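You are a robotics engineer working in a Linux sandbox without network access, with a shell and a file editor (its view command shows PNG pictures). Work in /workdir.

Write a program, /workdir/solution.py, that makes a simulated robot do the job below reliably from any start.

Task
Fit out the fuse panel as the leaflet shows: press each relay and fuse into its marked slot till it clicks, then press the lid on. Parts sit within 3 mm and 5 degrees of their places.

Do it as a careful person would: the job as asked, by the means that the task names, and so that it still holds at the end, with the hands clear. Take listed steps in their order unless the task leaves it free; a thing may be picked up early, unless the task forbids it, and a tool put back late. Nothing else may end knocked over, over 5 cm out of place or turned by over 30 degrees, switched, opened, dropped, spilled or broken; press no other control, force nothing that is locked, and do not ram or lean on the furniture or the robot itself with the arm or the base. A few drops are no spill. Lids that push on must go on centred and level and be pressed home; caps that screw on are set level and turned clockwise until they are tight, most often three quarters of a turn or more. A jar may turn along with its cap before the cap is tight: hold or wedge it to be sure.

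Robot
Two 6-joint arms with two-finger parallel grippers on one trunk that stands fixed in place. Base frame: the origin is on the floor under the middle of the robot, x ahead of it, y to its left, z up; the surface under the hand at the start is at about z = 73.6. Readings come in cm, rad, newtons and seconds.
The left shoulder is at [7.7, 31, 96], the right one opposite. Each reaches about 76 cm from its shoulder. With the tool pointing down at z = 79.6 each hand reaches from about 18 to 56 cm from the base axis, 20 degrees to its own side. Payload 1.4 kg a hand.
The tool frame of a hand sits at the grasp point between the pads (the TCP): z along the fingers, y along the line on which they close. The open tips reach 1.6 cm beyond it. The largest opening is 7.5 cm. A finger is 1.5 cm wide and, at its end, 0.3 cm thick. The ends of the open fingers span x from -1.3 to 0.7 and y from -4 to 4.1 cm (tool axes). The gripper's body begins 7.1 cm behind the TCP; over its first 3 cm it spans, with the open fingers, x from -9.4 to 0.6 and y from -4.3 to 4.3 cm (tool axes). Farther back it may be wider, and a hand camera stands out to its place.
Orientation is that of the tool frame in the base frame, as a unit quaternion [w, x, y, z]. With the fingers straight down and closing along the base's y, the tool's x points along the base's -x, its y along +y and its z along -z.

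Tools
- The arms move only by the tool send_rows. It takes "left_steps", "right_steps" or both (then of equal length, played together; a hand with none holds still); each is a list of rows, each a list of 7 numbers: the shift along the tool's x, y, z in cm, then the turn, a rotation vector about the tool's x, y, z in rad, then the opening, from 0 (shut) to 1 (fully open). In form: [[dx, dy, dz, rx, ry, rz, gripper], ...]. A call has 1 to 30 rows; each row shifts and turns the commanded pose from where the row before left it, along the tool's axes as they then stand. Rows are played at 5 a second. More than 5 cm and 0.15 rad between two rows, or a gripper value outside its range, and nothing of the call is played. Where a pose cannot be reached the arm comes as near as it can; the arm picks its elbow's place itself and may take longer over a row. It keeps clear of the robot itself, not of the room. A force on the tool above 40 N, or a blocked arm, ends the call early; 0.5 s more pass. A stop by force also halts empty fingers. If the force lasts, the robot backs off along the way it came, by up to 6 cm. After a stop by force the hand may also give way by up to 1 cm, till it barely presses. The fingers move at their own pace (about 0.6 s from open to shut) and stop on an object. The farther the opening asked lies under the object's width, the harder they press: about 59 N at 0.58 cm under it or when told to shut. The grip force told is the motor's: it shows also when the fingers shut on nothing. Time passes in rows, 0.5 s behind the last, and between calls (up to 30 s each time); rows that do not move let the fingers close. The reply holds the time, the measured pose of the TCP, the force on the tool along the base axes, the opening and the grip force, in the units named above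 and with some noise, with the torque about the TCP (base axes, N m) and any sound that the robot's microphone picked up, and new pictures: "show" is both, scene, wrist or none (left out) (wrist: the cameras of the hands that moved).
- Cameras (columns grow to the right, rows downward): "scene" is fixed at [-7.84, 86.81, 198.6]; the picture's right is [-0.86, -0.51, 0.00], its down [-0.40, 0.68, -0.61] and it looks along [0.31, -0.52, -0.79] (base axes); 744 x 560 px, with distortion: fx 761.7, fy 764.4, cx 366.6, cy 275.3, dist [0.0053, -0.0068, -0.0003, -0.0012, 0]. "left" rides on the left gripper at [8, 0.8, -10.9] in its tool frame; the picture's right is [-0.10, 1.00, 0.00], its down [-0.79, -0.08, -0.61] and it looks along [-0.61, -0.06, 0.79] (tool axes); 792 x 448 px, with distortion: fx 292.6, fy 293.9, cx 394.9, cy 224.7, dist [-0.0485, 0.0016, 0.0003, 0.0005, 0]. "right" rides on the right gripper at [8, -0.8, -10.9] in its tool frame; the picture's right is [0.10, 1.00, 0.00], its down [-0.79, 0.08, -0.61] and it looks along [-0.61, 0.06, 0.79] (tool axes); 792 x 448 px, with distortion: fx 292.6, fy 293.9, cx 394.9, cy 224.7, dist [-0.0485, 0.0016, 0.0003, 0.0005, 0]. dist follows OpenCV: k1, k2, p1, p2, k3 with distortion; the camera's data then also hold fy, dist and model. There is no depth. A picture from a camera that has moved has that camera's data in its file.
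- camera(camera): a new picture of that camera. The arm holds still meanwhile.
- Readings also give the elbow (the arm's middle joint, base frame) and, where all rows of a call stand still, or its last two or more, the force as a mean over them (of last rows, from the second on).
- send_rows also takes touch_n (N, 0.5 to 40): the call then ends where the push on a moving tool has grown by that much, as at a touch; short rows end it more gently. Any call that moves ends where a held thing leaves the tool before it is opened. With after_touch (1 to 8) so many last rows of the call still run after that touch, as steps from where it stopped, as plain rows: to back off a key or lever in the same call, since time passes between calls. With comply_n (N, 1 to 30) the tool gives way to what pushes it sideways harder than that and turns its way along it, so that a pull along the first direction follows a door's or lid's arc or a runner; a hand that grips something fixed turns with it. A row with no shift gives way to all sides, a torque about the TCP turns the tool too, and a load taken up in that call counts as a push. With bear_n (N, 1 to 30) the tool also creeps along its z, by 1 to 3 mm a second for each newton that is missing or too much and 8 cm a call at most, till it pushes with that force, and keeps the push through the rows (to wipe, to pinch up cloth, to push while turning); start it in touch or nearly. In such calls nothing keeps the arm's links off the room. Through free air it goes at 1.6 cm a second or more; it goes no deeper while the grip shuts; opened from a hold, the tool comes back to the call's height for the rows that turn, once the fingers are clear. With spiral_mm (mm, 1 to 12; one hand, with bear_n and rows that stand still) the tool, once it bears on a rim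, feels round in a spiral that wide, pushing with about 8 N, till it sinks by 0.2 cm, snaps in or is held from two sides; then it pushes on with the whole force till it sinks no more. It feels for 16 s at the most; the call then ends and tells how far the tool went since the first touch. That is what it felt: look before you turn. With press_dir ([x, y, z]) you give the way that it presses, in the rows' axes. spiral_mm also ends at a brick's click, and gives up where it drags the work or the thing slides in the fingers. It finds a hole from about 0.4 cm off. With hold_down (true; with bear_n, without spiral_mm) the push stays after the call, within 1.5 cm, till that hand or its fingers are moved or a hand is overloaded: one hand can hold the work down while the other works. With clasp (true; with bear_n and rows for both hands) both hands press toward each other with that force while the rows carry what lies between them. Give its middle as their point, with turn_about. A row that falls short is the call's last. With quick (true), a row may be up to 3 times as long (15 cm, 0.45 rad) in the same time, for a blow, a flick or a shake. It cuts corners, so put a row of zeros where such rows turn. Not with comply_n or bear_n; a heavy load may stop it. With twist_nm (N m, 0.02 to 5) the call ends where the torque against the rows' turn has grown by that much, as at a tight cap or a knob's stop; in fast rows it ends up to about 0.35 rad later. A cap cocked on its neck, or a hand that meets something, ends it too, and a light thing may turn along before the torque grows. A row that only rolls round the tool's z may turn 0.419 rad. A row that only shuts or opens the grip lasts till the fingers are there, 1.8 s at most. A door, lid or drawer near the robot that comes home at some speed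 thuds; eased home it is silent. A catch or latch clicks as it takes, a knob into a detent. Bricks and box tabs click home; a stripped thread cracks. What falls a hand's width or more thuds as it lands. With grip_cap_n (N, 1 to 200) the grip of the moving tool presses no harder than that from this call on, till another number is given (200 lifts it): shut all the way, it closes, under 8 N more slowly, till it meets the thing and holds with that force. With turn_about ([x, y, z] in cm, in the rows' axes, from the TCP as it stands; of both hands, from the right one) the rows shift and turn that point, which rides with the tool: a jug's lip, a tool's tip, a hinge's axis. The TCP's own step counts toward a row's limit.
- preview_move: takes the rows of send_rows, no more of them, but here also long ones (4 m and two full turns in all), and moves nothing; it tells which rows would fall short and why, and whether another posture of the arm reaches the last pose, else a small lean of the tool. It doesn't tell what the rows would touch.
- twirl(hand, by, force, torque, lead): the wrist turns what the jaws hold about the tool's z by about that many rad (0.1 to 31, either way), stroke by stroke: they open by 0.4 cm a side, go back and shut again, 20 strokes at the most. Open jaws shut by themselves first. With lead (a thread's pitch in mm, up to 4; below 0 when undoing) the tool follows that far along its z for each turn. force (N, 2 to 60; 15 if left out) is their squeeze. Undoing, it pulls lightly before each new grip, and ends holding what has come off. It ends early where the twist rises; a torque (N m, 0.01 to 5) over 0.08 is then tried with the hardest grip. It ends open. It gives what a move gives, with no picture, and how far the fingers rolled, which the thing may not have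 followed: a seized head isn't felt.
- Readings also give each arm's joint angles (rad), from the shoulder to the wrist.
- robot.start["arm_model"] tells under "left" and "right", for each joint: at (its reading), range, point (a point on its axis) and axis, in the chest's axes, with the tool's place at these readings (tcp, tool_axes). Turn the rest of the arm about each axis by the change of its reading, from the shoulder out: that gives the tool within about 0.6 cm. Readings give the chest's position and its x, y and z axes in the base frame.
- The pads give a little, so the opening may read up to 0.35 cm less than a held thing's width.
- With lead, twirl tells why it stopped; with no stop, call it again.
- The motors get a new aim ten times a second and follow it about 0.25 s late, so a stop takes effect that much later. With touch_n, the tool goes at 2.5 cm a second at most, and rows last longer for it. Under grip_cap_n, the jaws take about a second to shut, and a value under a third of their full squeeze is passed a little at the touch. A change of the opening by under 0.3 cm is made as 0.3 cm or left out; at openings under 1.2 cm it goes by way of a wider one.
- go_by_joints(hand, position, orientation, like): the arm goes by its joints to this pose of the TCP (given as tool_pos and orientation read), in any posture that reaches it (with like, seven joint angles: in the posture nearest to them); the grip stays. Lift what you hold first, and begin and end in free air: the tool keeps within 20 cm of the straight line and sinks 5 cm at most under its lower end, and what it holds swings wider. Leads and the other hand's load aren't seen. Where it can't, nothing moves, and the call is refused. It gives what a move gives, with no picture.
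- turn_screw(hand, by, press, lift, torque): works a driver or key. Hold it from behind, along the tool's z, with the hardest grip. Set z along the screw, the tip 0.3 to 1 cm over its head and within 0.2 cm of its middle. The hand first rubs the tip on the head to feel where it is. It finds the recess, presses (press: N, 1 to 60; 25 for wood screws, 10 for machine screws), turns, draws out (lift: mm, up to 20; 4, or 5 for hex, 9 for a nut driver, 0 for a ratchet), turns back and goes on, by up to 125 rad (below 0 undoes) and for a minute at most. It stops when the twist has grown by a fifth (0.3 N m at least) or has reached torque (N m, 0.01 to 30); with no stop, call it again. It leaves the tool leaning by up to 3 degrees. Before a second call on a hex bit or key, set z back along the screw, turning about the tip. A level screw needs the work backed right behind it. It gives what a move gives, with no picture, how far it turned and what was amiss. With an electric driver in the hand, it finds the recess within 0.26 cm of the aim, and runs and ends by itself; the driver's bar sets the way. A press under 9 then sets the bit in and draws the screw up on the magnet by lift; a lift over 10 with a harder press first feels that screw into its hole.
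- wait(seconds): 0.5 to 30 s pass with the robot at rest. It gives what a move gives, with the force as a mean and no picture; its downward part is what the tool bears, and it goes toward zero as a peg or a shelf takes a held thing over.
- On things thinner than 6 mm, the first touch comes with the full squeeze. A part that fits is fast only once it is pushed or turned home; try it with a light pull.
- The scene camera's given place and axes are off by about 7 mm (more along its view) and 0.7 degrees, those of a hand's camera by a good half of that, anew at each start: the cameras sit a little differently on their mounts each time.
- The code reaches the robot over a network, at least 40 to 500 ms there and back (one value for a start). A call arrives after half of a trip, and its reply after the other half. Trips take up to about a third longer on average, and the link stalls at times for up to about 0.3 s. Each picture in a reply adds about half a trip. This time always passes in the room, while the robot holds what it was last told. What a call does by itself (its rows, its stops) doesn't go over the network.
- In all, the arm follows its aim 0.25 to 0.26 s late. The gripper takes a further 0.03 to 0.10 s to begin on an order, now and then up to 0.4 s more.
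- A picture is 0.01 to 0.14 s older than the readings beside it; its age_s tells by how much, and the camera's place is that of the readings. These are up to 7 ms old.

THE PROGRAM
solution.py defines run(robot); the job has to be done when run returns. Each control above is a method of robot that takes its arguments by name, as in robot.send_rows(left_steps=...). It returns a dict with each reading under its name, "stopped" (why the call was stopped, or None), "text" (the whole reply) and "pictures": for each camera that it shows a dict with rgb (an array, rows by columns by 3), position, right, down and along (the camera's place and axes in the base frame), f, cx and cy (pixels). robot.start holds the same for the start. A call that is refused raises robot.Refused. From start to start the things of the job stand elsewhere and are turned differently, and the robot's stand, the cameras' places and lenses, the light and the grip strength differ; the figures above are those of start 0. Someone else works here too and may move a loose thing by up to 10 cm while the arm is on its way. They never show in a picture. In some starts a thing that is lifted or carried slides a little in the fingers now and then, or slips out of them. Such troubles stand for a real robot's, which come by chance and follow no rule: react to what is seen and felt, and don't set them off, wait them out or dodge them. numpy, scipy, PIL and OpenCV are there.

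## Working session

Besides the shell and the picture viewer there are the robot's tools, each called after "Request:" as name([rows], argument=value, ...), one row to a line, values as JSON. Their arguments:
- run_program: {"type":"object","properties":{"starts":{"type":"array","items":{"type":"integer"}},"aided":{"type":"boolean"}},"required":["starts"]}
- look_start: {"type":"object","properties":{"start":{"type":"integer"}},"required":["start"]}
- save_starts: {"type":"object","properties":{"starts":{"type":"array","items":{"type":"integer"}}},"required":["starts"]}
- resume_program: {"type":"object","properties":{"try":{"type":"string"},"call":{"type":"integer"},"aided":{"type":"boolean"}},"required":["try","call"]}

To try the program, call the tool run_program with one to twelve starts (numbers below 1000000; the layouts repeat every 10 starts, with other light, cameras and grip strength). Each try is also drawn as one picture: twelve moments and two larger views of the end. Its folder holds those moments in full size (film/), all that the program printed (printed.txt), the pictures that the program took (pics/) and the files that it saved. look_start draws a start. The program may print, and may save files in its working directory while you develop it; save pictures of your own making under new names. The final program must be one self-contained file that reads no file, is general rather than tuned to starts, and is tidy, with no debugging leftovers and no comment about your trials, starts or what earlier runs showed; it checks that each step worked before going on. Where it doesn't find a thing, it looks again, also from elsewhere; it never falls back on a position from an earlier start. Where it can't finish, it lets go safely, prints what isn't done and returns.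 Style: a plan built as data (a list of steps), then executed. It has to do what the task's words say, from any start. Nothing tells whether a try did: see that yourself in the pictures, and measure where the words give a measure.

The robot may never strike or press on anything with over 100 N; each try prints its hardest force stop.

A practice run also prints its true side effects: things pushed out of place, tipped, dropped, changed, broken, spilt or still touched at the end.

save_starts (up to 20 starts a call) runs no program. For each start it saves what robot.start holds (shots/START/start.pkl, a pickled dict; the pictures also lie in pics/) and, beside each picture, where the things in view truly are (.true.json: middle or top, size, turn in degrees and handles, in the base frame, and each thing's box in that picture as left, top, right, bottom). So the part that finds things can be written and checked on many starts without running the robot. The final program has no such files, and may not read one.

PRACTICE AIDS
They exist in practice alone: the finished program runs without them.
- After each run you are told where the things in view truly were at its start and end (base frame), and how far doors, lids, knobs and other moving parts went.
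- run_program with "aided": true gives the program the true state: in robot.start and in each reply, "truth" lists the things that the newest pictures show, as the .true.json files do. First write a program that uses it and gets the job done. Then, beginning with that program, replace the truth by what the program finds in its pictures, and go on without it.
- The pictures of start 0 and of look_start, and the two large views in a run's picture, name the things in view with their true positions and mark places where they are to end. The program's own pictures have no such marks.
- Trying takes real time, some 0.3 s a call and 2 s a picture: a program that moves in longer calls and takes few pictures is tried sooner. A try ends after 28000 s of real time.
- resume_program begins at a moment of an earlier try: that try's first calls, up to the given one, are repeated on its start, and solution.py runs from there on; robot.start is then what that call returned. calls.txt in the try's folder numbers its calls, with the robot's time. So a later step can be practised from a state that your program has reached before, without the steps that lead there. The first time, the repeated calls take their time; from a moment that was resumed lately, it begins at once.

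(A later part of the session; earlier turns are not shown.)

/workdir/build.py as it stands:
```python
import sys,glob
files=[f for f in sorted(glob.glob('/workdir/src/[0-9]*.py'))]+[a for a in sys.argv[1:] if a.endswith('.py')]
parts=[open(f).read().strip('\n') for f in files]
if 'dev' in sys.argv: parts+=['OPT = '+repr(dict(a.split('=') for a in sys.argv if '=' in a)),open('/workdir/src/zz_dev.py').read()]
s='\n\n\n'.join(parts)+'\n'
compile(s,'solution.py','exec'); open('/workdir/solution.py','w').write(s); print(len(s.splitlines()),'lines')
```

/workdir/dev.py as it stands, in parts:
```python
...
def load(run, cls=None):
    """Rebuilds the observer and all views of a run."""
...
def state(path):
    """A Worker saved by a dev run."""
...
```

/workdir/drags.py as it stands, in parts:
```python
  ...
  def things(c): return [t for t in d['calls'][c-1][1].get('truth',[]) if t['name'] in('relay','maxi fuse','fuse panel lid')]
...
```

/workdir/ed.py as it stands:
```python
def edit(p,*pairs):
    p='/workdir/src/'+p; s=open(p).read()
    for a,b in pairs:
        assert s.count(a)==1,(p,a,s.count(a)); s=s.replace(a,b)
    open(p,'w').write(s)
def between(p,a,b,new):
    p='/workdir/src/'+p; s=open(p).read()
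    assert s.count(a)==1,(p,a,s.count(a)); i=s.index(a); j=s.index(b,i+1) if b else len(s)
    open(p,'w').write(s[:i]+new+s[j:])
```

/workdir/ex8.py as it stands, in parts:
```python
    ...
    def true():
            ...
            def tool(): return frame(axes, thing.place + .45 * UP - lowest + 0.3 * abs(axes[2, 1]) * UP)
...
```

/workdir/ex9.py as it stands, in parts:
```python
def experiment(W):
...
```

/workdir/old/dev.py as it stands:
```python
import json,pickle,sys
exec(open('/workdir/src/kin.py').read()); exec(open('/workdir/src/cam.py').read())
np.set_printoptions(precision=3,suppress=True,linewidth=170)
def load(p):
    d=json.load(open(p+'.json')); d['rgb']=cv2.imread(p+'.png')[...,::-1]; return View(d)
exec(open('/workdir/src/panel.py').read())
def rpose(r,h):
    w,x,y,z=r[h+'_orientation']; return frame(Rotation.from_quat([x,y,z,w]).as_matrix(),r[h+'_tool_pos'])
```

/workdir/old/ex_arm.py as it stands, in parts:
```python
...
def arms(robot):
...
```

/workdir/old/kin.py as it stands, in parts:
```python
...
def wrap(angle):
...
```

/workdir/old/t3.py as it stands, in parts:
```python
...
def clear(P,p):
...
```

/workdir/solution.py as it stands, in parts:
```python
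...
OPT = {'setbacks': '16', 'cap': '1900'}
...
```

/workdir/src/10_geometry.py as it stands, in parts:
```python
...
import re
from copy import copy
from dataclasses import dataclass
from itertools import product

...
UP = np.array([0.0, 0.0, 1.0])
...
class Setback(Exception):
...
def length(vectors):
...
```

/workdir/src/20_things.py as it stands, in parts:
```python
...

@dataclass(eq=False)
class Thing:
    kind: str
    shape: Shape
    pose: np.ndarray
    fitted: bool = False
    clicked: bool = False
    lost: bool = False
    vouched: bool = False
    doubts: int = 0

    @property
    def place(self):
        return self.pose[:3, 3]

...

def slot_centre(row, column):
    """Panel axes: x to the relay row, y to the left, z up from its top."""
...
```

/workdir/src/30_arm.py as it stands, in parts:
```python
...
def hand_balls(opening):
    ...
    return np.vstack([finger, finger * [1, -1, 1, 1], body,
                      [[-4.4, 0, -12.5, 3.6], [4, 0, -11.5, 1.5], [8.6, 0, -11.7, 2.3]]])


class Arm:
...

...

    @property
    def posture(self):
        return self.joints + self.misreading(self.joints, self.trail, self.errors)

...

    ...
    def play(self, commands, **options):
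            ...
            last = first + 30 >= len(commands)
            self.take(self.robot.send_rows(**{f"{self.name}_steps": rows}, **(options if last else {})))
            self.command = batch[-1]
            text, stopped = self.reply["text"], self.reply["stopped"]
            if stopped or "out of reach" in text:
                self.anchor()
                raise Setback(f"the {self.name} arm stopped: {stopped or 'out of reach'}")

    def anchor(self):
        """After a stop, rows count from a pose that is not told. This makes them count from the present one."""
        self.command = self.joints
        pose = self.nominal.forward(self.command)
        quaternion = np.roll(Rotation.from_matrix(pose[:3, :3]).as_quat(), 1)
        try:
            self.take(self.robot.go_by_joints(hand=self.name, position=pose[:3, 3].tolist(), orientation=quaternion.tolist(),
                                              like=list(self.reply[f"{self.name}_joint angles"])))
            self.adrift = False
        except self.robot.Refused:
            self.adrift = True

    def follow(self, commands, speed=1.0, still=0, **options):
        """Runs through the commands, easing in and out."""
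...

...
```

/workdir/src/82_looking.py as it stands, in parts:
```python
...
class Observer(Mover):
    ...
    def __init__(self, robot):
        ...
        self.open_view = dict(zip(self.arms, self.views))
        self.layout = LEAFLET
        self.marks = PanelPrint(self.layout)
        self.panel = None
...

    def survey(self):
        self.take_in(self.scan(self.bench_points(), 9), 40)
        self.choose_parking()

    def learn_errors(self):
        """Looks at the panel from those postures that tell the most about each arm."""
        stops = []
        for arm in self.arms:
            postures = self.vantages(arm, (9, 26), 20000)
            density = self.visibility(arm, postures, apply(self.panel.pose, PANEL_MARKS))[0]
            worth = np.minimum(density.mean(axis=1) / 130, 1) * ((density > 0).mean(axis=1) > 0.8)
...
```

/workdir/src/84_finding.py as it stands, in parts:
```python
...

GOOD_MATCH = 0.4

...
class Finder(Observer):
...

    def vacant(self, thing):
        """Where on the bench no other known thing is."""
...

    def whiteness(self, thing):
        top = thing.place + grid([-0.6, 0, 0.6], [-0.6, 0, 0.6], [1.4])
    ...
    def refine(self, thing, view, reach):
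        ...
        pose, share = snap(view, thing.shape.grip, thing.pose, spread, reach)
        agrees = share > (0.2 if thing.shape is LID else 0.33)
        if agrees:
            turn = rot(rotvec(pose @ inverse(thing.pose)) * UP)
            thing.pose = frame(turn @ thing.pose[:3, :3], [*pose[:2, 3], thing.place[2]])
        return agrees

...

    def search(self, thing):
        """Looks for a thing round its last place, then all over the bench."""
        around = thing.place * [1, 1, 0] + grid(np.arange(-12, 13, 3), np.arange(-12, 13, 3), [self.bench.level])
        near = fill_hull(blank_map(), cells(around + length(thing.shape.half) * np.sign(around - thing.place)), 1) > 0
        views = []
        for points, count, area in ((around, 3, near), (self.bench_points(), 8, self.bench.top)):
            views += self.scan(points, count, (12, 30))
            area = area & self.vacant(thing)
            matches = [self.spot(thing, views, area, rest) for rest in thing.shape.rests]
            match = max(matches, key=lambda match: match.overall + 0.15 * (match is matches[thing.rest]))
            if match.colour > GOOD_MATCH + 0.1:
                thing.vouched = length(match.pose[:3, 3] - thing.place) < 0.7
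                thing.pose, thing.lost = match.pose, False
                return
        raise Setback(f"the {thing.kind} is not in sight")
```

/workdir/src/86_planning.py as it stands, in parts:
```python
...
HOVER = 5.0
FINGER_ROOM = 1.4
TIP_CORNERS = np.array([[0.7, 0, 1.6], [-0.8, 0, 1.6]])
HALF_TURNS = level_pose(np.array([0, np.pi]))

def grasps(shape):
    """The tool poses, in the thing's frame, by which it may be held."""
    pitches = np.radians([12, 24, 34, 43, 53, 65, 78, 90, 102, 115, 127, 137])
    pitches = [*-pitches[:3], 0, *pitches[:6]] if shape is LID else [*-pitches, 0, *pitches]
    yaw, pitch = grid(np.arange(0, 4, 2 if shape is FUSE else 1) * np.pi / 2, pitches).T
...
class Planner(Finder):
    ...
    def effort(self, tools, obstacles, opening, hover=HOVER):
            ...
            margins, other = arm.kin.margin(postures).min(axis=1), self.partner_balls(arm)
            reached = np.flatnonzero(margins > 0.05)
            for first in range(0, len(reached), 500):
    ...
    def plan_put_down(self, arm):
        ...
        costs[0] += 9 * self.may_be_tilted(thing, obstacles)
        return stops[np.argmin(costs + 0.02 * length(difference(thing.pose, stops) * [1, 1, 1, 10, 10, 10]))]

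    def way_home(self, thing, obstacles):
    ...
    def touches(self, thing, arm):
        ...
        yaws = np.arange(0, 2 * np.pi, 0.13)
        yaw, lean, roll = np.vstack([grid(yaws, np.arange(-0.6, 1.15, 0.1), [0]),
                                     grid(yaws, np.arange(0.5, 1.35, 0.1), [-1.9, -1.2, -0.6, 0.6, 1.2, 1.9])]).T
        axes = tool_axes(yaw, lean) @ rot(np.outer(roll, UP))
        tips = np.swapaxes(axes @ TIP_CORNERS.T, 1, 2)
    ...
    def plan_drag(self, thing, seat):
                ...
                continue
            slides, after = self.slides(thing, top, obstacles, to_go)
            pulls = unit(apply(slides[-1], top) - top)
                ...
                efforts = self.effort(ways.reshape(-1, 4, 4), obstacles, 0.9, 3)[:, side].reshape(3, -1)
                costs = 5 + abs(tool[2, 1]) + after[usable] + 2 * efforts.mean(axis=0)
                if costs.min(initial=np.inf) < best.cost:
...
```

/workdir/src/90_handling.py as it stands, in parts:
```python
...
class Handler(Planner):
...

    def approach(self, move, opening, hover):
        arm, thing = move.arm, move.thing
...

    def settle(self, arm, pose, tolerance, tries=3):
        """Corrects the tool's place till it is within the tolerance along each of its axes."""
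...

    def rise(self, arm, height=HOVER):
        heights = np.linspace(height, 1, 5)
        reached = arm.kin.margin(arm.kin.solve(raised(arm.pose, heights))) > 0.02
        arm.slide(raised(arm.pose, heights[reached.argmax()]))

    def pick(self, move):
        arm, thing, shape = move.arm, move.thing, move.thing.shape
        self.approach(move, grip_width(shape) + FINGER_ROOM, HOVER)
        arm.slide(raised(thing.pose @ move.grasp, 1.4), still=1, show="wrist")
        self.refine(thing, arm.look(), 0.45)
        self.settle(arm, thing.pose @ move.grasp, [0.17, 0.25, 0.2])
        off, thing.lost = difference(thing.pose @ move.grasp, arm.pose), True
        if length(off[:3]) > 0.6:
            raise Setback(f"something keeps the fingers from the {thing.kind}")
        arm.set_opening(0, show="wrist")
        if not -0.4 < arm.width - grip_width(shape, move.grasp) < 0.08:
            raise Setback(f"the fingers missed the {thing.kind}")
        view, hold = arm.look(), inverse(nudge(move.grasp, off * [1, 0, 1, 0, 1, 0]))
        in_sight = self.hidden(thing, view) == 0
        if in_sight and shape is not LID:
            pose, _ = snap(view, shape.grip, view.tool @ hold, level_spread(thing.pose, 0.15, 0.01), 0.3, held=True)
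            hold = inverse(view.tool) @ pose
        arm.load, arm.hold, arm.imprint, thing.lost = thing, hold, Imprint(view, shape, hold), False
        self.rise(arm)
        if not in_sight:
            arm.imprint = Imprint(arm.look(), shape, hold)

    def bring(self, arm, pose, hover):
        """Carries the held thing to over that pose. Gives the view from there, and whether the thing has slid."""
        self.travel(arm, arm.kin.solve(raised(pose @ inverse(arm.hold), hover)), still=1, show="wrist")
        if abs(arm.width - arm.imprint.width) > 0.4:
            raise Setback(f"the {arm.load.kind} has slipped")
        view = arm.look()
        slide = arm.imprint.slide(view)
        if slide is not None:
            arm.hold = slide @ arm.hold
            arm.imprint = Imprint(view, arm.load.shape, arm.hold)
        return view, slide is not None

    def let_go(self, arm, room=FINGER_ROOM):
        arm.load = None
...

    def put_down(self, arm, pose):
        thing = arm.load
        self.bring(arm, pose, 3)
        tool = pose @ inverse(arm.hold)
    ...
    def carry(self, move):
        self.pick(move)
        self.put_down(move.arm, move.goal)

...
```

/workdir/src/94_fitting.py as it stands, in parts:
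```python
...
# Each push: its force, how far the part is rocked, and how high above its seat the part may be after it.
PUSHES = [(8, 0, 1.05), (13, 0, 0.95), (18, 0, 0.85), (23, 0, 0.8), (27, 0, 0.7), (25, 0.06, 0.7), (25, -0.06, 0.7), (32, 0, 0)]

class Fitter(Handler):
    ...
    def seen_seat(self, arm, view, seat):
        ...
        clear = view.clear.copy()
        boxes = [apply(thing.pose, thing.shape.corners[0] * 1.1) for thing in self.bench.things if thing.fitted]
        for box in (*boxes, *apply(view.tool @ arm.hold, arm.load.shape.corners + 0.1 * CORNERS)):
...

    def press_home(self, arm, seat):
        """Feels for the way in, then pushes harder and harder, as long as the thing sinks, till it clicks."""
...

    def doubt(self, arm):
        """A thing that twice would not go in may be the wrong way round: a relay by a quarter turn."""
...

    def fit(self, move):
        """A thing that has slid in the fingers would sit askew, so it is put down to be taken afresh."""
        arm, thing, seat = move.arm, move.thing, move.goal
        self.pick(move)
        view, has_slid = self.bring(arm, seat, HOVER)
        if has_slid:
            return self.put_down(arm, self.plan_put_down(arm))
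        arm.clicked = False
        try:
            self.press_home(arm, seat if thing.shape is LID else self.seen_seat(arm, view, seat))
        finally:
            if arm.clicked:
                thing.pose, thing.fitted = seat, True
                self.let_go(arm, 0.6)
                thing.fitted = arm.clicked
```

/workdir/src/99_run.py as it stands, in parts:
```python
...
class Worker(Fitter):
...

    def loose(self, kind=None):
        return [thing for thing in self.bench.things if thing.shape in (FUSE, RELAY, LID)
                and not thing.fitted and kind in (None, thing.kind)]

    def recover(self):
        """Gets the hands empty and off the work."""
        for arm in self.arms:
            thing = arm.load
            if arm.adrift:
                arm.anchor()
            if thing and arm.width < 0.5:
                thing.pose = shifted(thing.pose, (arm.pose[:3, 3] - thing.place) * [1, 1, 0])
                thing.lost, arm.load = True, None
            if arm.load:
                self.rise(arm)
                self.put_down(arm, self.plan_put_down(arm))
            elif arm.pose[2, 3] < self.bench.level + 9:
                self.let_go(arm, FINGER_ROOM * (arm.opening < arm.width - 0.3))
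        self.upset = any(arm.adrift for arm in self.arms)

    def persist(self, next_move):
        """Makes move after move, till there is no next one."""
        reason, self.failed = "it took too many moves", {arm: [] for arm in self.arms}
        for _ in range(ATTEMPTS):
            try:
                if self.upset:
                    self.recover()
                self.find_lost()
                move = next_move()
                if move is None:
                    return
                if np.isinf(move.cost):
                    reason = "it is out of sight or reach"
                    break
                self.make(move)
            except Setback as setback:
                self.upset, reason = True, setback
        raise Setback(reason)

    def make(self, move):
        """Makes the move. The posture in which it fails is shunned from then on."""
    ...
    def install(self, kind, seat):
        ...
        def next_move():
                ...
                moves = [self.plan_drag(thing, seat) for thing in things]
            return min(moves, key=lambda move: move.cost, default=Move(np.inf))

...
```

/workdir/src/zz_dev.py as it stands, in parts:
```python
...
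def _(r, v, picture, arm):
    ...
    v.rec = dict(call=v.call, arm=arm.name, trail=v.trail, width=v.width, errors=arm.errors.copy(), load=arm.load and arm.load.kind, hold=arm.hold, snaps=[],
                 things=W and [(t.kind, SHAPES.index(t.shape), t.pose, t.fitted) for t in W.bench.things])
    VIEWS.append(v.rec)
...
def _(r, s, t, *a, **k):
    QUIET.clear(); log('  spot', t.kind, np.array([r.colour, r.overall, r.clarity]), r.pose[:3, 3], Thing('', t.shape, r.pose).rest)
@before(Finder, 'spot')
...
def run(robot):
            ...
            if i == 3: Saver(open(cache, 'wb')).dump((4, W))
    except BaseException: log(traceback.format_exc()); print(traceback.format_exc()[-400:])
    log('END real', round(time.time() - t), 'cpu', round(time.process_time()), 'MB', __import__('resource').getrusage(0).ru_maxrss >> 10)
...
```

```bash
cd /workdir && cp -r src old/src_ctx6 && cat > /tmp/e.py <<'EOF'
from ed import *
edit('10_geometry.py',('from copy import copy\nfrom dataclasses import dataclass\n','from contextlib import suppress\nfrom copy import copy\nfrom dataclasses import dataclass\n'))
between('20_things.py','@dataclass(eq=False)','    @property\n    def place','''@dataclass(eq=False)
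class Thing:
    """A lost thing has to be searched for; a vouched one is taken to be in its place, whatever a picture shows."""

    kind: str
    shape: Shape
    pose: np.ndarray
    seated: bool = False
    clicked: bool = False
    lost: bool = False
    vouched: bool = False
    doubts: int = 0

''')
edit('20_things.py',('''def slot_centre(''','''def shape_of(kind):
    return LID if kind == "lid" else RELAY if kind in LEAFLET[0] else FUSE


def slot_centre('''))
edit('30_arm.py',
('''                      [[-4.4, 0, -12.5, 3.6], [4, 0, -11.5, 1.5], [8.6, 0, -11.7, 2.3]]])''',
 '''                      grid([-8.6], [-3.6, 3.6], [-7.6], [1.3]), [[-4.4, 0, -12.5, 3.6], [4, 0, -11.5, 1.5], [8.6, 0, -11.7, 2.3]]])'''),
('''            self.take(self.robot.send_rows(**{f"{self.name}_steps": rows}, **(options if last else {})))
            self.command = batch[-1]
            text, stopped = self.reply["text"], self.reply["stopped"]
            if stopped or "out of reach" in text:
                self.anchor()
                raise Setback(f"the {self.name} arm stopped: {stopped or 'out of reach'}")
''','''            try:
                self.take(self.robot.send_rows(**{f"{self.name}_steps": rows}, **(options if last else {})))
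            except self.robot.Refused as refusal:
                raise Setback(f"the {self.name} arm refused a move") from refusal
            self.command = batch[-1]
            text, stopped = self.reply["text"], self.reply["stopped"]
            if stopped or "out of reach" in text:
                self.command, self.adrift = self.joints, True
                self.anchor()
                raise Setback(f"the {self.name} arm stopped: {stopped or 'out of reach'}")
'''))
between('30_arm.py','    def anchor(self):','    def follow(','''    def anchor(self):
        """Rows count from a pose that is not told, drifts, and jumps at a stop. This sets it to the present command."""
        pose = self.nominal.forward(self.command)
        quaternion = np.roll(Rotation.from_matrix(pose[:3, :3]).as_quat(), 1)
        with suppress(self.robot.Refused):
            self.take(self.robot.go_by_joints(hand=self.name, position=pose[:3, 3].tolist(), orientation=quaternion.tolist(),
                                              like=list(self.reply[f"{self.name}_joint angles"])))
            self.adrift = False

''')

edit('82_looking.py',('''    def survey(self):
        self.take_in(self.scan(self.bench_points(), 9), 40)
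        self.choose_parking()
''','''    def survey(self):
        self.take_in(self.scan(self.bench_points(), 9), 40)
        self.choose_parking()

    def fill_gaps(self):
        """Looks at the part of the bench that has been seen worst."""
        points = self.bench_points()
        seen = look_up(sum(self.bench.sharpness(view) for view in self.views), points)
        self.take_in(self.scan(points[seen <= np.median(seen)], 6, (14, 36)), 40)
'''),('''        self.layout = LEAFLET
        self.marks = PanelPrint(self.layout)''','''        self.marks = PanelPrint(LEAFLET)'''))

between('84_finding.py','    def vacant(','    def whiteness(','''    def identify(self, thing, views, area, rests, levels=(0,)):
        """The best convincing match for the thing in the area, on the tops at those levels where nothing else lies."""
        others = self.bench.heights([other for other in self.bench.things if other is not thing])
        small, matches = thing.shape in (FUSE, RELAY), []
        area = area & (self.bench.inland > 0) & (small * self.bench.fixed == 0)
        for level, rest in product(levels, rests):
            vacant = area & (np.abs(others - level - 0.5) < 0.6)
            for _ in range(3 if small else 1):
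                match = self.spot(thing, views, vacant, raised(rest, level))
                if match.colour > 0.4 and match.overall > 1.2 * small + 0.3 * (level > 0):
                    match.overall += 0.15 * (rest[2, :3] @ thing.pose[2, :3] > 0.9) - 0.3 * (level > 0)
                    matches.append(match)
                if match.colour < 0.4 or match.overall > SURE_MATCH:
                    break
                vacant &= fill_hull(blank_map(), cells(apply(match.pose, thing.shape.corners[0])), 1) == 0
        return max(matches, key=lambda match: match.overall, default=None)

    def take_stock(self):
        self.bench.things = [self.panel]
        large = [("stand", shape) for shape in STANDS] + [("lid", LID)]
        for stock in large, [(kind, shape_of(kind)) for row in LEAFLET[::-1] for kind in row]:
            missing = [Thing(kind, shape, self.panel.pose) for kind, shape in stock]
            for again in (False, True, True):
                if again and missing:
                    self.fill_gaps()
                for thing in list(missing):
                    match = self.identify(thing, self.views, self.bench.top, thing.shape.rests[:1])
                    if match:
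                        thing.pose = match.pose
                        thing.lost = stock is not large and (match.clarity < 0.1 or match.overall < SURE_MATCH)
                        self.bench.things.append(thing)
                        missing.remove(thing)
            self.bench.chart(self.views)
        pale = [thing for thing in self.bench.things if thing.kind in ("FAN", "MAIN")]
        for thing, kind in zip(sorted(pale, key=self.whiteness), sorted(thing.kind for thing in pale)):
            thing.kind = kind
        self.views = []

''')
edit('84_finding.py',('GOOD_MATCH = 0.4','SURE_MATCH = 1.6'),
('''        agrees = share > (0.2 if thing.shape is LID else 0.33)
''','''        agrees = share > (0.2 if thing.shape is LID else 0.33)
        if thing.shape is FUSE and share < 0.6:
            crosswise = frame(rot(np.pi / 2 * UP) @ pose[:3, :3], pose[:3, 3])
            agrees &= snap(view, thing.shape.grip, crosswise, spread, reach)[1] < share + 0.1
'''))
between('84_finding.py','    def search(',None,'''    def search(self, thing):
        """Looks for a thing round its last place, then all over the bench. A thing that is not found is forgotten."""
        around = thing.place * [1, 1, 0] + grid(np.arange(-12, 13, 3), np.arange(-12, 13, 3), [self.bench.level])
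        near = fill_hull(blank_map(), cells(around + length(thing.shape.half) * np.sign(around - thing.place)), 1) > 0
        tops = [0] if thing.shape is LID else [0, 2 * STANDS[0].half[2], PANEL_HEIGHT, 2 * LID.half[2]]
        rounds, views = [(self.bench_points(), 9, self.bench.top, tops)], []
        if thing in self.bench.things:
            rounds.insert(0, (around, 3, near, [0]))
        for points, count, area, levels in rounds:
            views += self.scan(points, count, (12, 30))
            match = self.identify(thing, views, area, thing.shape.rests, levels)
            if match:
                break
        self.bench.things = [other for other in self.bench.things if other is not thing]
        if match:
            thing.vouched = length(match.pose[:3, 3] - thing.place) < 0.7
            thing.pose, thing.lost = match.pose, False
            self.bench.things.append(thing)
''')

edit('86_planning.py',
('''    pitches = np.radians([12, 24, 34, 43, 53, 65, 78, 90, 102, 115, 127, 137])
    pitches = [*-pitches[:3], 0, *pitches[:6]] if''','''    pitches = np.radians([12, 24, 34, 42, 48, 53, 57, 61, 68, 78, 90, 102, 115, 124, 130, 137])
    pitches = [*-pitches[:3], 0, *pitches[:9]] if'''),
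('margins > 0.05','margins > 0.016'),
('FINGER_ROOM = 1.4\n','FINGER_ROOM = 1.4\nSLOT_ROOM = 0.9\n'),
('''        return stops[np.argmin(costs + 0.02 * length(difference(thing.pose, stops) * [1, 1, 1, 10, 10, 10]))]
''','''        costs += 0.02 * length(difference(thing.pose, stops) * [1, 1, 1, 10, 10, 10])
        return Move(costs.min(), "put_down", thing, arm, inverse(arm.hold), stops[costs.argmin()])

    def plan_push(self, thing):
        """How a thing that stands in its seat is best taken, from as nearly above as can be, to be pushed home."""
        holds = grasps(thing.shape)
        costs = self.grasp_effort(thing.shape, thing.pose[None], self.bench.without(thing), SLOT_ROOM)[0]
        costs = costs + 3 * (1 + holds[:, 2, 2:3])
        grasp, side = np.unravel_index(costs.argmin(), costs.shape)
        return Move(costs.min(), "push", thing, self.arms[side], holds[grasp], thing.pose)
'''),
('''        yaw, lean, roll = np.vstack([grid(yaws, np.arange(-0.6, 1.15, 0.1), [0]),
                                     grid(yaws, np.arange(0.5, 1.35, 0.1), [-1.9, -1.2, -0.6, 0.6, 1.2, 1.9])]).T
''','''        yaw, lean, roll = np.vstack([grid(yaws, np.arange(-0.55, 0.7, 0.1), [0]),
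                                     grid(yaws, np.arange(0.5, 1.15, 0.1), [-1.2, 1.2])]).T
'''),
('''            slides, after = self.slides(thing, top, obstacles, to_go)''','''            slides, after = self.slides(thing, top, obstacles, to_go - to_go.min())'''),
('''costs = 5 + abs(tool[2, 1]) +''','''costs = 5 + to_go.min() + abs(tool[2, 1]) +'''))

between('90_handling.py','    def approach(','    def settle(','''    def hover(self, arm, pose, height):
        """Goes to that height over the tool pose, and gives the view from there."""
        self.travel(arm, arm.kin.solve(raised(pose, height)), still=1, show="wrist")
        view = arm.look()
        arm.anchor()
        return view

    def approach(self, move, opening, height):
        move.arm.opening = opening
        self.confirm(move.thing, self.hover(move.arm, move.thing.pose @ move.grasp, height))

''')
between('90_handling.py','    def rise(','    def let_go(','''    def rise(self, arm, height=HOVER):
        poses = raised(arm.pose, np.linspace(height, 1, 5))
        goal = poses[np.argmax(arm.kin.margin(arm.kin.solve(poses)) > 0.01)]
        arm.slide(goal)
        if length(difference(goal, arm.pose)[:3]) > 1.5:
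            arm.anchor()

    def grip(self, move, room):
        """Shuts the fingers on the thing and notes how it sits between them. Close looks help only from above."""
        arm, thing, shape = move.arm, move.thing, move.thing.shape
        from_above = (thing.pose @ move.grasp)[2, 0] > -0.5
        self.approach(move, grip_width(shape) + room, HOVER)
        arm.slide(raised(thing.pose @ move.grasp, 1.4), still=1, show="wrist" if from_above else "none")
        if from_above:
            self.refine(thing, arm.look(), 0.45)
        self.settle(arm, thing.pose @ move.grasp, [0.17, 0.25, 0.2])
        off, thing.lost = difference(thing.pose @ move.grasp, arm.pose), True
        if length(off[:3]) > 0.6:
            raise Setback(f"something keeps the fingers from the {thing.kind}")
        arm.set_opening(0, show="wrist")
        if not -0.4 < arm.width - grip_width(shape, move.grasp) < 0.08:
            thing.seated = False
            raise Setback(f"the fingers missed the {thing.kind}")
        view, hold = arm.look(), inverse(nudge(move.grasp, off * [1, 0, 1, 0, 1, 0]))
        if from_above and self.hidden(thing, view) == 0 and shape is not LID:
            pose, _ = snap(view, shape.grip, view.tool @ hold, level_spread(thing.pose, 0.15, 0.01), 0.3, held=True)
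            hold = inverse(view.tool) @ pose
        arm.load, arm.hold, arm.imprint, thing.lost = thing, hold, Imprint(view, shape, hold), False
        return view

    def pick(self, move):
        view = self.grip(move, FINGER_ROOM)
        self.rise(move.arm)
        if self.hidden(move.thing, view):
            move.arm.imprint = Imprint(move.arm.look(), move.thing.shape, move.arm.hold)

    def bring(self, arm, pose, height):
        """Carries the held thing to over that pose. Gives the view from there, and whether the thing has slid."""
        view = self.hover(arm, pose @ inverse(arm.hold), height)
        if abs(arm.width - arm.imprint.width) > 0.4:
            raise Setback(f"the {arm.load.kind} has slipped")
        slide = arm.imprint.slide(view)
        if slide is not None:
            arm.hold = slide @ arm.hold
            arm.imprint = Imprint(view, arm.load.shape, arm.hold)
        return view, slide is not None

''')
edit('90_handling.py',('''    def put_down(self, arm, pose):
        thing = arm.load
''','''    def put_down(self, move):
        arm, thing, pose = move.arm, move.thing, move.goal
'''),('self.put_down(move.arm, move.goal)','self.put_down(move)'))

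edit('94_fitting.py',
('''(23, 0, 0.8), (27, 0, 0.7), (25, 0.06, 0.7), (25, -0.06, 0.7), (32, 0, 0)]''','''(23, 0, 0.8), (22, 0.06, 0.8), (22, -0.06, 0.8)]'''),
('if thing.fitted]','if thing.seated]'))
between('94_fitting.py','    def press_home(','    def doubt(','''    def press(self, arm, seat, strength=1.0):
        """Pushes harder and harder, as long as the held thing sinks, till it clicks. Tells whether it has gone in."""
        lid, entered = arm.load.shape is LID, False
        with suppress(Setback):
            for force, tilt, highest in PUSHES:
                place = nudge(seat, np.append([0, 0, 0], (0 if lid else tilt) * arm.hold[1, :3]))
                height = self.bear_down(arm, place, strength * force)
                entered = force > 10 and -0.9 < height < (0.4 if lid else 0.8)
                if arm.clicked or not -0.9 < height < (0.7 if lid else highest):
                    break
        height = self.bear_down(arm, place, 4)
        if arm.clicked or entered and height < 1:
            self.bear_down(arm, place, 0.5)
            return True
        return False

    def leave_seated(self, arm, seat):
        thing = arm.load
        thing.pose, thing.seated = raised(seat, 0 if arm.clicked else 0.4), True
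        try:
            self.let_go(arm, 0.6)
        finally:
            thing.clicked = arm.clicked

''')
between('94_fitting.py','    def fit(',None,'''    def fit(self, move):
        """A thing that has slid in the fingers would sit askew, so it is put down to be taken afresh."""
        arm, lid = move.arm, move.thing.shape is LID
        self.pick(move)
        view, has_slid = self.bring(arm, move.goal, HOVER)
        if has_slid:
            return self.put_down(self.plan_put_down(arm))
        seat = move.goal if lid else self.seen_seat(arm, view, move.goal)
        patterns = (0.5 * STIR, 0.8 * STIR, 1.1 * STIR) if lid else (ZIGZAG, 0.35 * STIR, -1.5 * ZIGZAG)
        arm.clicked = entered = False
        try:
            entered = any(self.press(arm, self.rub(arm, seat, shifts)) for shifts in patterns)
        finally:
            if entered or arm.clicked:
                self.leave_seated(arm, move.goal)
        if not entered:
            self.doubt(arm)
            raise Setback(f"the {move.thing.kind} does not go in")

    def push(self, move):
        """Takes a thing that has gone in without a click afresh, and presses harder."""
        arm, thing = move.arm, move.thing
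        thing.vouched, arm.clicked = True, False
        self.grip(move, SLOT_ROOM)
        thing.doubts += 1
        seat = raised(move.goal, -0.4)
        try:
            self.press(arm, shifted(seat, (arm.pose @ arm.hold - seat)[:3, 3] * [1, 1, 0]), 1.4)
        finally:
            self.leave_seated(arm, seat)
        if not thing.clicked:
            raise Setback(f"the {thing.kind} does not click")
''')

between('99_run.py','    def loose(',None,'''    def loose(self, kind=None):
        return [thing for thing in self.bench.things if thing.shape in (FUSE, RELAY, LID)
                and not thing.seated and kind in (None, thing.kind)]

    def recover(self):
        """Gets the hands empty and off the work."""
        for arm in self.arms:
            thing = arm.load
            if arm.adrift:
                arm.anchor()
            if thing and arm.width < 0.5:
                thing.pose = shifted(thing.pose, (arm.pose[:3, 3] - thing.place) * [1, 1, 0])
                thing.lost, arm.load = True, None
            if arm.load:
                self.rise(arm)
                self.make(self.plan_put_down(arm))
            elif arm.pose[2, 3] < self.bench.level + 11:
                self.let_go(arm, FINGER_ROOM * (arm.opening < arm.width - 0.3))
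        self.upset = any(arm.adrift for arm in self.arms)

    def persist(self, next_move):
        """Makes move after move, till there is no next one."""
        reason, self.failed = "it took too many moves", {arm: [] for arm in self.arms}
        for _ in range(ATTEMPTS):
            try:
                if self.upset:
                    self.recover()
                move = next_move()
                if move is None:
                    return
                if np.isinf(move.cost):
                    reason = move.action or "it is out of reach"
                    break
                self.make(move)
            except Setback as setback:
                self.upset, reason = True, setback
        raise Setback(reason)

    def make(self, move):
        """Makes the move. The posture in which it fails is shunned from then on."""
        start = move.thing.pose
        try:
            getattr(self, move.action)(move)
        except Setback:
            self.failed[move.arm].append(move.arm.kin.solve((move.goal if move.arm.load else start) @ move.grasp))
            raise

    def find_lost(self):
        for thing in self.loose():
            if thing.lost:
                self.search(thing)

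    def seat(self, row, column):
        return self.panel.pose @ frame(origin=slot_centre(row, column) + (FUSE if row else RELAY).half * UP)

    def plan_move(self, things, seat, direct=True):
        """The easiest move that brings one of the things nearer to the seat. Dragging is a last resort."""
        moves = [self.plan_carry(thing, seat, direct) for thing in things]
        if all(move.cost > 9 for move in moves):
            moves += [self.plan_drag(thing, seat) for thing in things]
        return min(moves, key=lambda move: move.cost, default=Move(np.inf, "it is not in sight"))

    def gather(self):
        """Brings in the parts that could not be grasped where they lie once the panel is full, as far as it can."""
        full = Thing("parts", Shape(((0, 0, 1), (6, 10.5, 1.6))), self.panel.pose)

        def next_move():
            self.find_lost()
            self.bench.things.append(full)
            awkward = [thing for thing in self.loose() if thing.shape is not LID
                       and np.isinf(self.grasp_effort(thing.shape, thing.pose[None], self.bench.without(thing)).min())]
            self.bench.things.remove(full)
            awkward.sort(key=lambda thing: min(length(thing.place - arm.kin.base) for arm in self.arms))
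            moves = (self.plan_move([thing], self.seat(thing.shape is FUSE, 2), direct=False) for thing in awkward)
            return next((move for move in moves if np.isfinite(move.cost)), None)

        with suppress(Setback):
            self.persist(next_move)

    def install(self, kind, seat):
        def next_move():
            for thing in self.bench.things:
                if thing.seated and thing.kind == kind and length(thing.place - seat[:3, 3]) < PITCH / 2:
                    return None if thing.clicked else self.plan_push(thing) if thing.doubts < 5 else Move(np.inf, "it does not click")
            self.find_lost()
            if not self.loose(kind):
                self.search(Thing(kind, shape_of(kind), self.panel.pose))
            return self.plan_move(self.loose(kind), seat)

        self.persist(next_move)

    def fill_slot(self, row, column):
        self.install(LEAFLET[row][column], self.seat(row, column))

    def close_lid(self):
        self.install("lid", raised(self.panel.pose, LID.half[2] - SEAT_DEPTH))

    def withdraw(self):
        for arm in self.arms:
            self.persist(lambda: self.park(arm))


@dataclass(frozen=True)
class Step:
    """A step is begun only when all steps of the earlier stages are done, unless it is always due."""

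    stage: int
    title: str
    action: callable
    arguments: tuple = ()
    always: bool = False


PLAN = [
    Step(0, "find the panel", Worker.find_panel),
    Step(1, "look over the bench", Worker.survey),
    Step(2, "learn the arms' errors", Worker.learn_errors),
    Step(3, "find the parts", Worker.take_stock),
    Step(4, "bring the parts within reach", Worker.gather),
    *(Step(5, f"fit {LEAFLET[row][column]} into slot {column + 1} of row {row + 1}", Worker.fill_slot, (row, column))
      for row, column in np.ndindex(3, 5)),
    Step(6, "press the lid on", Worker.close_lid),
    Step(7, "take the hands away", Worker.withdraw, always=True),
]


def execute(worker, plan):
    """Does the steps stage by stage; one that fails gets a second go at the end of its stage. Gives what is left, and why."""
    undone = dict.fromkeys(plan, "an earlier step is not done")
    for step in sorted(2 * plan, key=lambda step: step.stage):
        if step in undone and (step.always or all(other.stage >= step.stage for other in undone)):
            try:
                step.action(worker, *step.arguments)
                del undone[step]
            except Setback as setback:
                undone[step] = setback
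    return undone


def run(robot):
    for step, reason in execute(Worker(robot), PLAN).items():
        print(f"Not done: {step.title} ({reason}).")
''')
between('zz_dev.py','        if 1:\n','    except BaseException','''        def wrap(i, step):
            def act(w, *a):
                if i >= 4: Saver(open(f'state{i}_{len(CALLS)}.pkl', 'wb')).dump((i, W)); dump(robot)
                log('STEP', i, step.title)
                try: getattr(W, step.action.__name__)(*a)
                except Setback as e: log('NOT DONE', step.title, e); raise
                if i == 3: Saver(open(cache, 'wb')).dump((4, W))
            return Step(step.stage, step.title, act, step.arguments, step.always)
        ex = 'experiment' in globals()
        plan = [wrap(i, s) for i, s in enumerate(PLAN) if i >= first and (i < 4 or not ex and i in eval(OPT.get('steps', 'range(99)')))]
        for step, reason in execute(W, plan).items(): print(f"Not done: {step.title} ({reason}).")
        if ex: experiment(W)
''')
edit('zz_dev.py',('t.pose, t.fitted)','t.pose, t.seated)'),("QUIET.clear(); log('  spot'","QUIET.clear(); r.colour > .3 and log('  spot'"))
EOF
python3 - < /tmp/e.py && python3 build.py dev && grep -n "fitted\|self.layout\|GOOD_MATCH" src/*.py; mkdir -p old/cache6 && mv cache/*.pkl old/cache6/; cat reach.py | head -30; python3 -c "
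import json;d=json.load(open('/workdir/shots/4/pics/000_scene.true.json'));print(str(d)[:1500])" ; ls shots/4 shots/4/pics
```

```text
2081 lines
src/20_things.py:5:    """A thing made of boxes (centre, half size). The first is its body; z is up once it is fitted.
import json,glob,numpy as np
for n in sorted(range(60),key=lambda n:(n%10,n)):
    T={}
    for f in glob.glob(f'shots/{n}/pics/*.true.json'):
        L=json.load(open(f)); L=L if isinstance(L,list) else L['things']
        for t in L: T[(t['name'],*t['centre'])]=t
    T=list(T.values()); S=np.array([[6,30],[6,-30]])
    d=lambda t:np.linalg.norm(S-t['centre'][:2],axis=1).min()
    P=sorted([round(d(t)) for t in T if t['name'] in('relay','maxi fuse')],reverse=True)
    g=lambda k:[t for t in T if t['name']==k]
    def rel(t):
        v=t['centre'][:2]-S[np.linalg.norm(S-t['centre'][:2],axis=1).argmin()]; return round((t['yaw']-np.degrees(np.arctan2(v[1],v[0])))%180-90)
    print(n,len(P),P[:4],'lid',*[(round(d(t)),rel(t)) for t in g('fuse panel lid')],'st',*[(round(d(t))) for t in g('fuse stand')+g('relay stand')],*[round(t['yaw']%180-90) for t in g('fuse stand')],end=' | ' if n//10%2==0 else '\n')
{'time_s': 0.0, 'things': [{'name': 'relay', 'centre': [74.2, 29.6, 76.1], 'size': [2.8, 2.8, 3.8], 'yaw': -105.0, 'tilt': 90, 'foot_top_z': [74.7, 77.5], 'box': [456, 168, 475, 186]}, {'name': 'relay', 'centre': [51.9, 49.5, 76.1], 'size': [2.8, 2.8, 3.8], 'yaw': 136.0, 'tilt': 90, 'foot_top_z': [74.7, 77.5], 'box': [370, 236, 388, 251]}, {'name': 'relay', 'centre': [44.0, 44.1, 76.4], 'size': [2.8, 2.8, 3.8], 'yaw': -16.0, 'tilt': 92, 'foot_top_z': [74.7, 78.0], 'box': [391, 266, 411, 285]}, {'name': 'relay', 'centre': [29.4, 37.7, 76.1], 'size': [2.8, 2.8, 3.8], 'yaw': -78.0, 'tilt': 90, 'foot_top_z': [74.7, 77.5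], 'box': [420, 328, 443, 349]}, {'name': 'maxi fuse', 'centre': [18.9, 74.8, 75.2], 'size': [2.9, 0.9, 3.3], 'yaw': -83.0, 'tilt': 90, 'foot_top_z': [74.7, 75.6], 'box': [224, 370, 241, 387]}, {'name': 'maxi fuse', 'centre': [37.5, 39.0, 75.2], 'size': [2.9, 0.9, 3.3], 'yaw': -123.0, 'tilt': 90, 'foot_top_z': [74.7, 75.6], 'box': [414, 297, 434, 316]}, {'name': 'maxi fuse', 'centre': [24.2, 42.0, 75.2], 'size': [2.9, 0.9, 3.3], 'yaw': 34.0, 'tilt': 90, 'foot_top_z': [74.7, 75.6], 'box': [399, 353, 420, 371]}, {'name': 'maxi fuse', 'centre': [1.8, 49.7, 75.2], 'size': [2.9, 0.9, 3.3], 'yaw': -70.0, 'tilt': 90, 'foot_top_z': [74.7, 75.6], 'box': [350, 469, 371, 492]}, {'name': 'maxi fuse', 'centre': [39.1, 69.1, 75.2], 'size': [2.9, 0.9, 3.3], 'yaw': 49.0, 'tilt': 90, 'foot_top_z': [74.7, 75.6], 'box': [270, 282, 290, 299]}, {'name': 'maxi fuse', 'centre': [12.4, 47
shots/4:
pics
start.pkl

shots/4/pics:
000_left.json
000_left.png
000_left.true.json
000_right.json
000_right.png
000_right.true.json
000_scene.json
000_scene.png
000_scene.true.json
```

```bash
cd /workdir && cat > /tmp/e.py <<'EOF'
from ed import *
edit('99_run.py',('''        reason, self.failed = "it took too many moves", {arm: [] for arm in self.arms}''','''        reason, self.failed = "it is out of sight or reach", {arm: [] for arm in self.arms}'''),
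('''                    reason = move.action or "it is out of reach"
''',''),
('default=Move(np.inf, "it is not in sight")','default=Move(np.inf)'),
('Move(np.inf, "it does not click")','Move(np.inf)'))
EOF
python3 - < /tmp/e.py && python3 build.py dev "steps=[]"
cat > t4.py <<'EOF'
"""t4.py [starts]: dry run of the planner from cached states"""
from dev import *
from multiprocessing import Pool
cv2.setNumThreads(1)
def lean(T): return round(np.degrees(np.arctan2(-T[2,0],-T[2,2])))
def f(S):
    o=state(f'cache/{S}.pkl'); t0=time.time(); out=[]; n=[0]
    lost=[t.kind for t in o.bench.things if t.lost]
    for t in o.bench.things: t.lost=False
    def make(m):
        s=f'{m.action[0]}{m.arm.name[0]}'; n[0]+=1
        if m.cost>(4 if m.action=='fit' else 7) or m.thing.shape is LID or m.action=='fit' and lean(m.goal@m.grasp)>54: s+=f'({lean(m.thing.pose@m.grasp)},{lean(m.goal@m.grasp)}|{m.cost:.0f})'
        if m.action=='drag': s+=f'[{min(length((m.thing.place-a.kin.base)[:2]) for a in o.arms):.0f} d{length(m.goal[:3,3]-m.thing.place):.0f} r{abs((m.goal@m.grasp)[2,1]):.1f}]'
        m.thing.pose=m.goal; m.thing.seated=m.thing.clicked=m.action=='fit'
        if len(s)>2: out.append(f'{k}:'+s)
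    o.make=make; o.search=lambda t:None
    for k,s in list(enumerate(PLAN))[4:21]:
        try: s.action(o,*s.arguments)
        except Setback as e: out.append(f'{k}:FAIL')
    print(S,f'{time.time()-t0:.0f}s',len(o.bench.things),lost,n[0],'moves',' '.join(out),flush=True)
with Pool(2) as p: p.map(f,sys.argv[1:] or sorted((f[6:-4] for f in glob.glob('cache/*.pkl')),key=lambda s:(s[-1],s)),1)
EOF
```

```text
2080 lines
```

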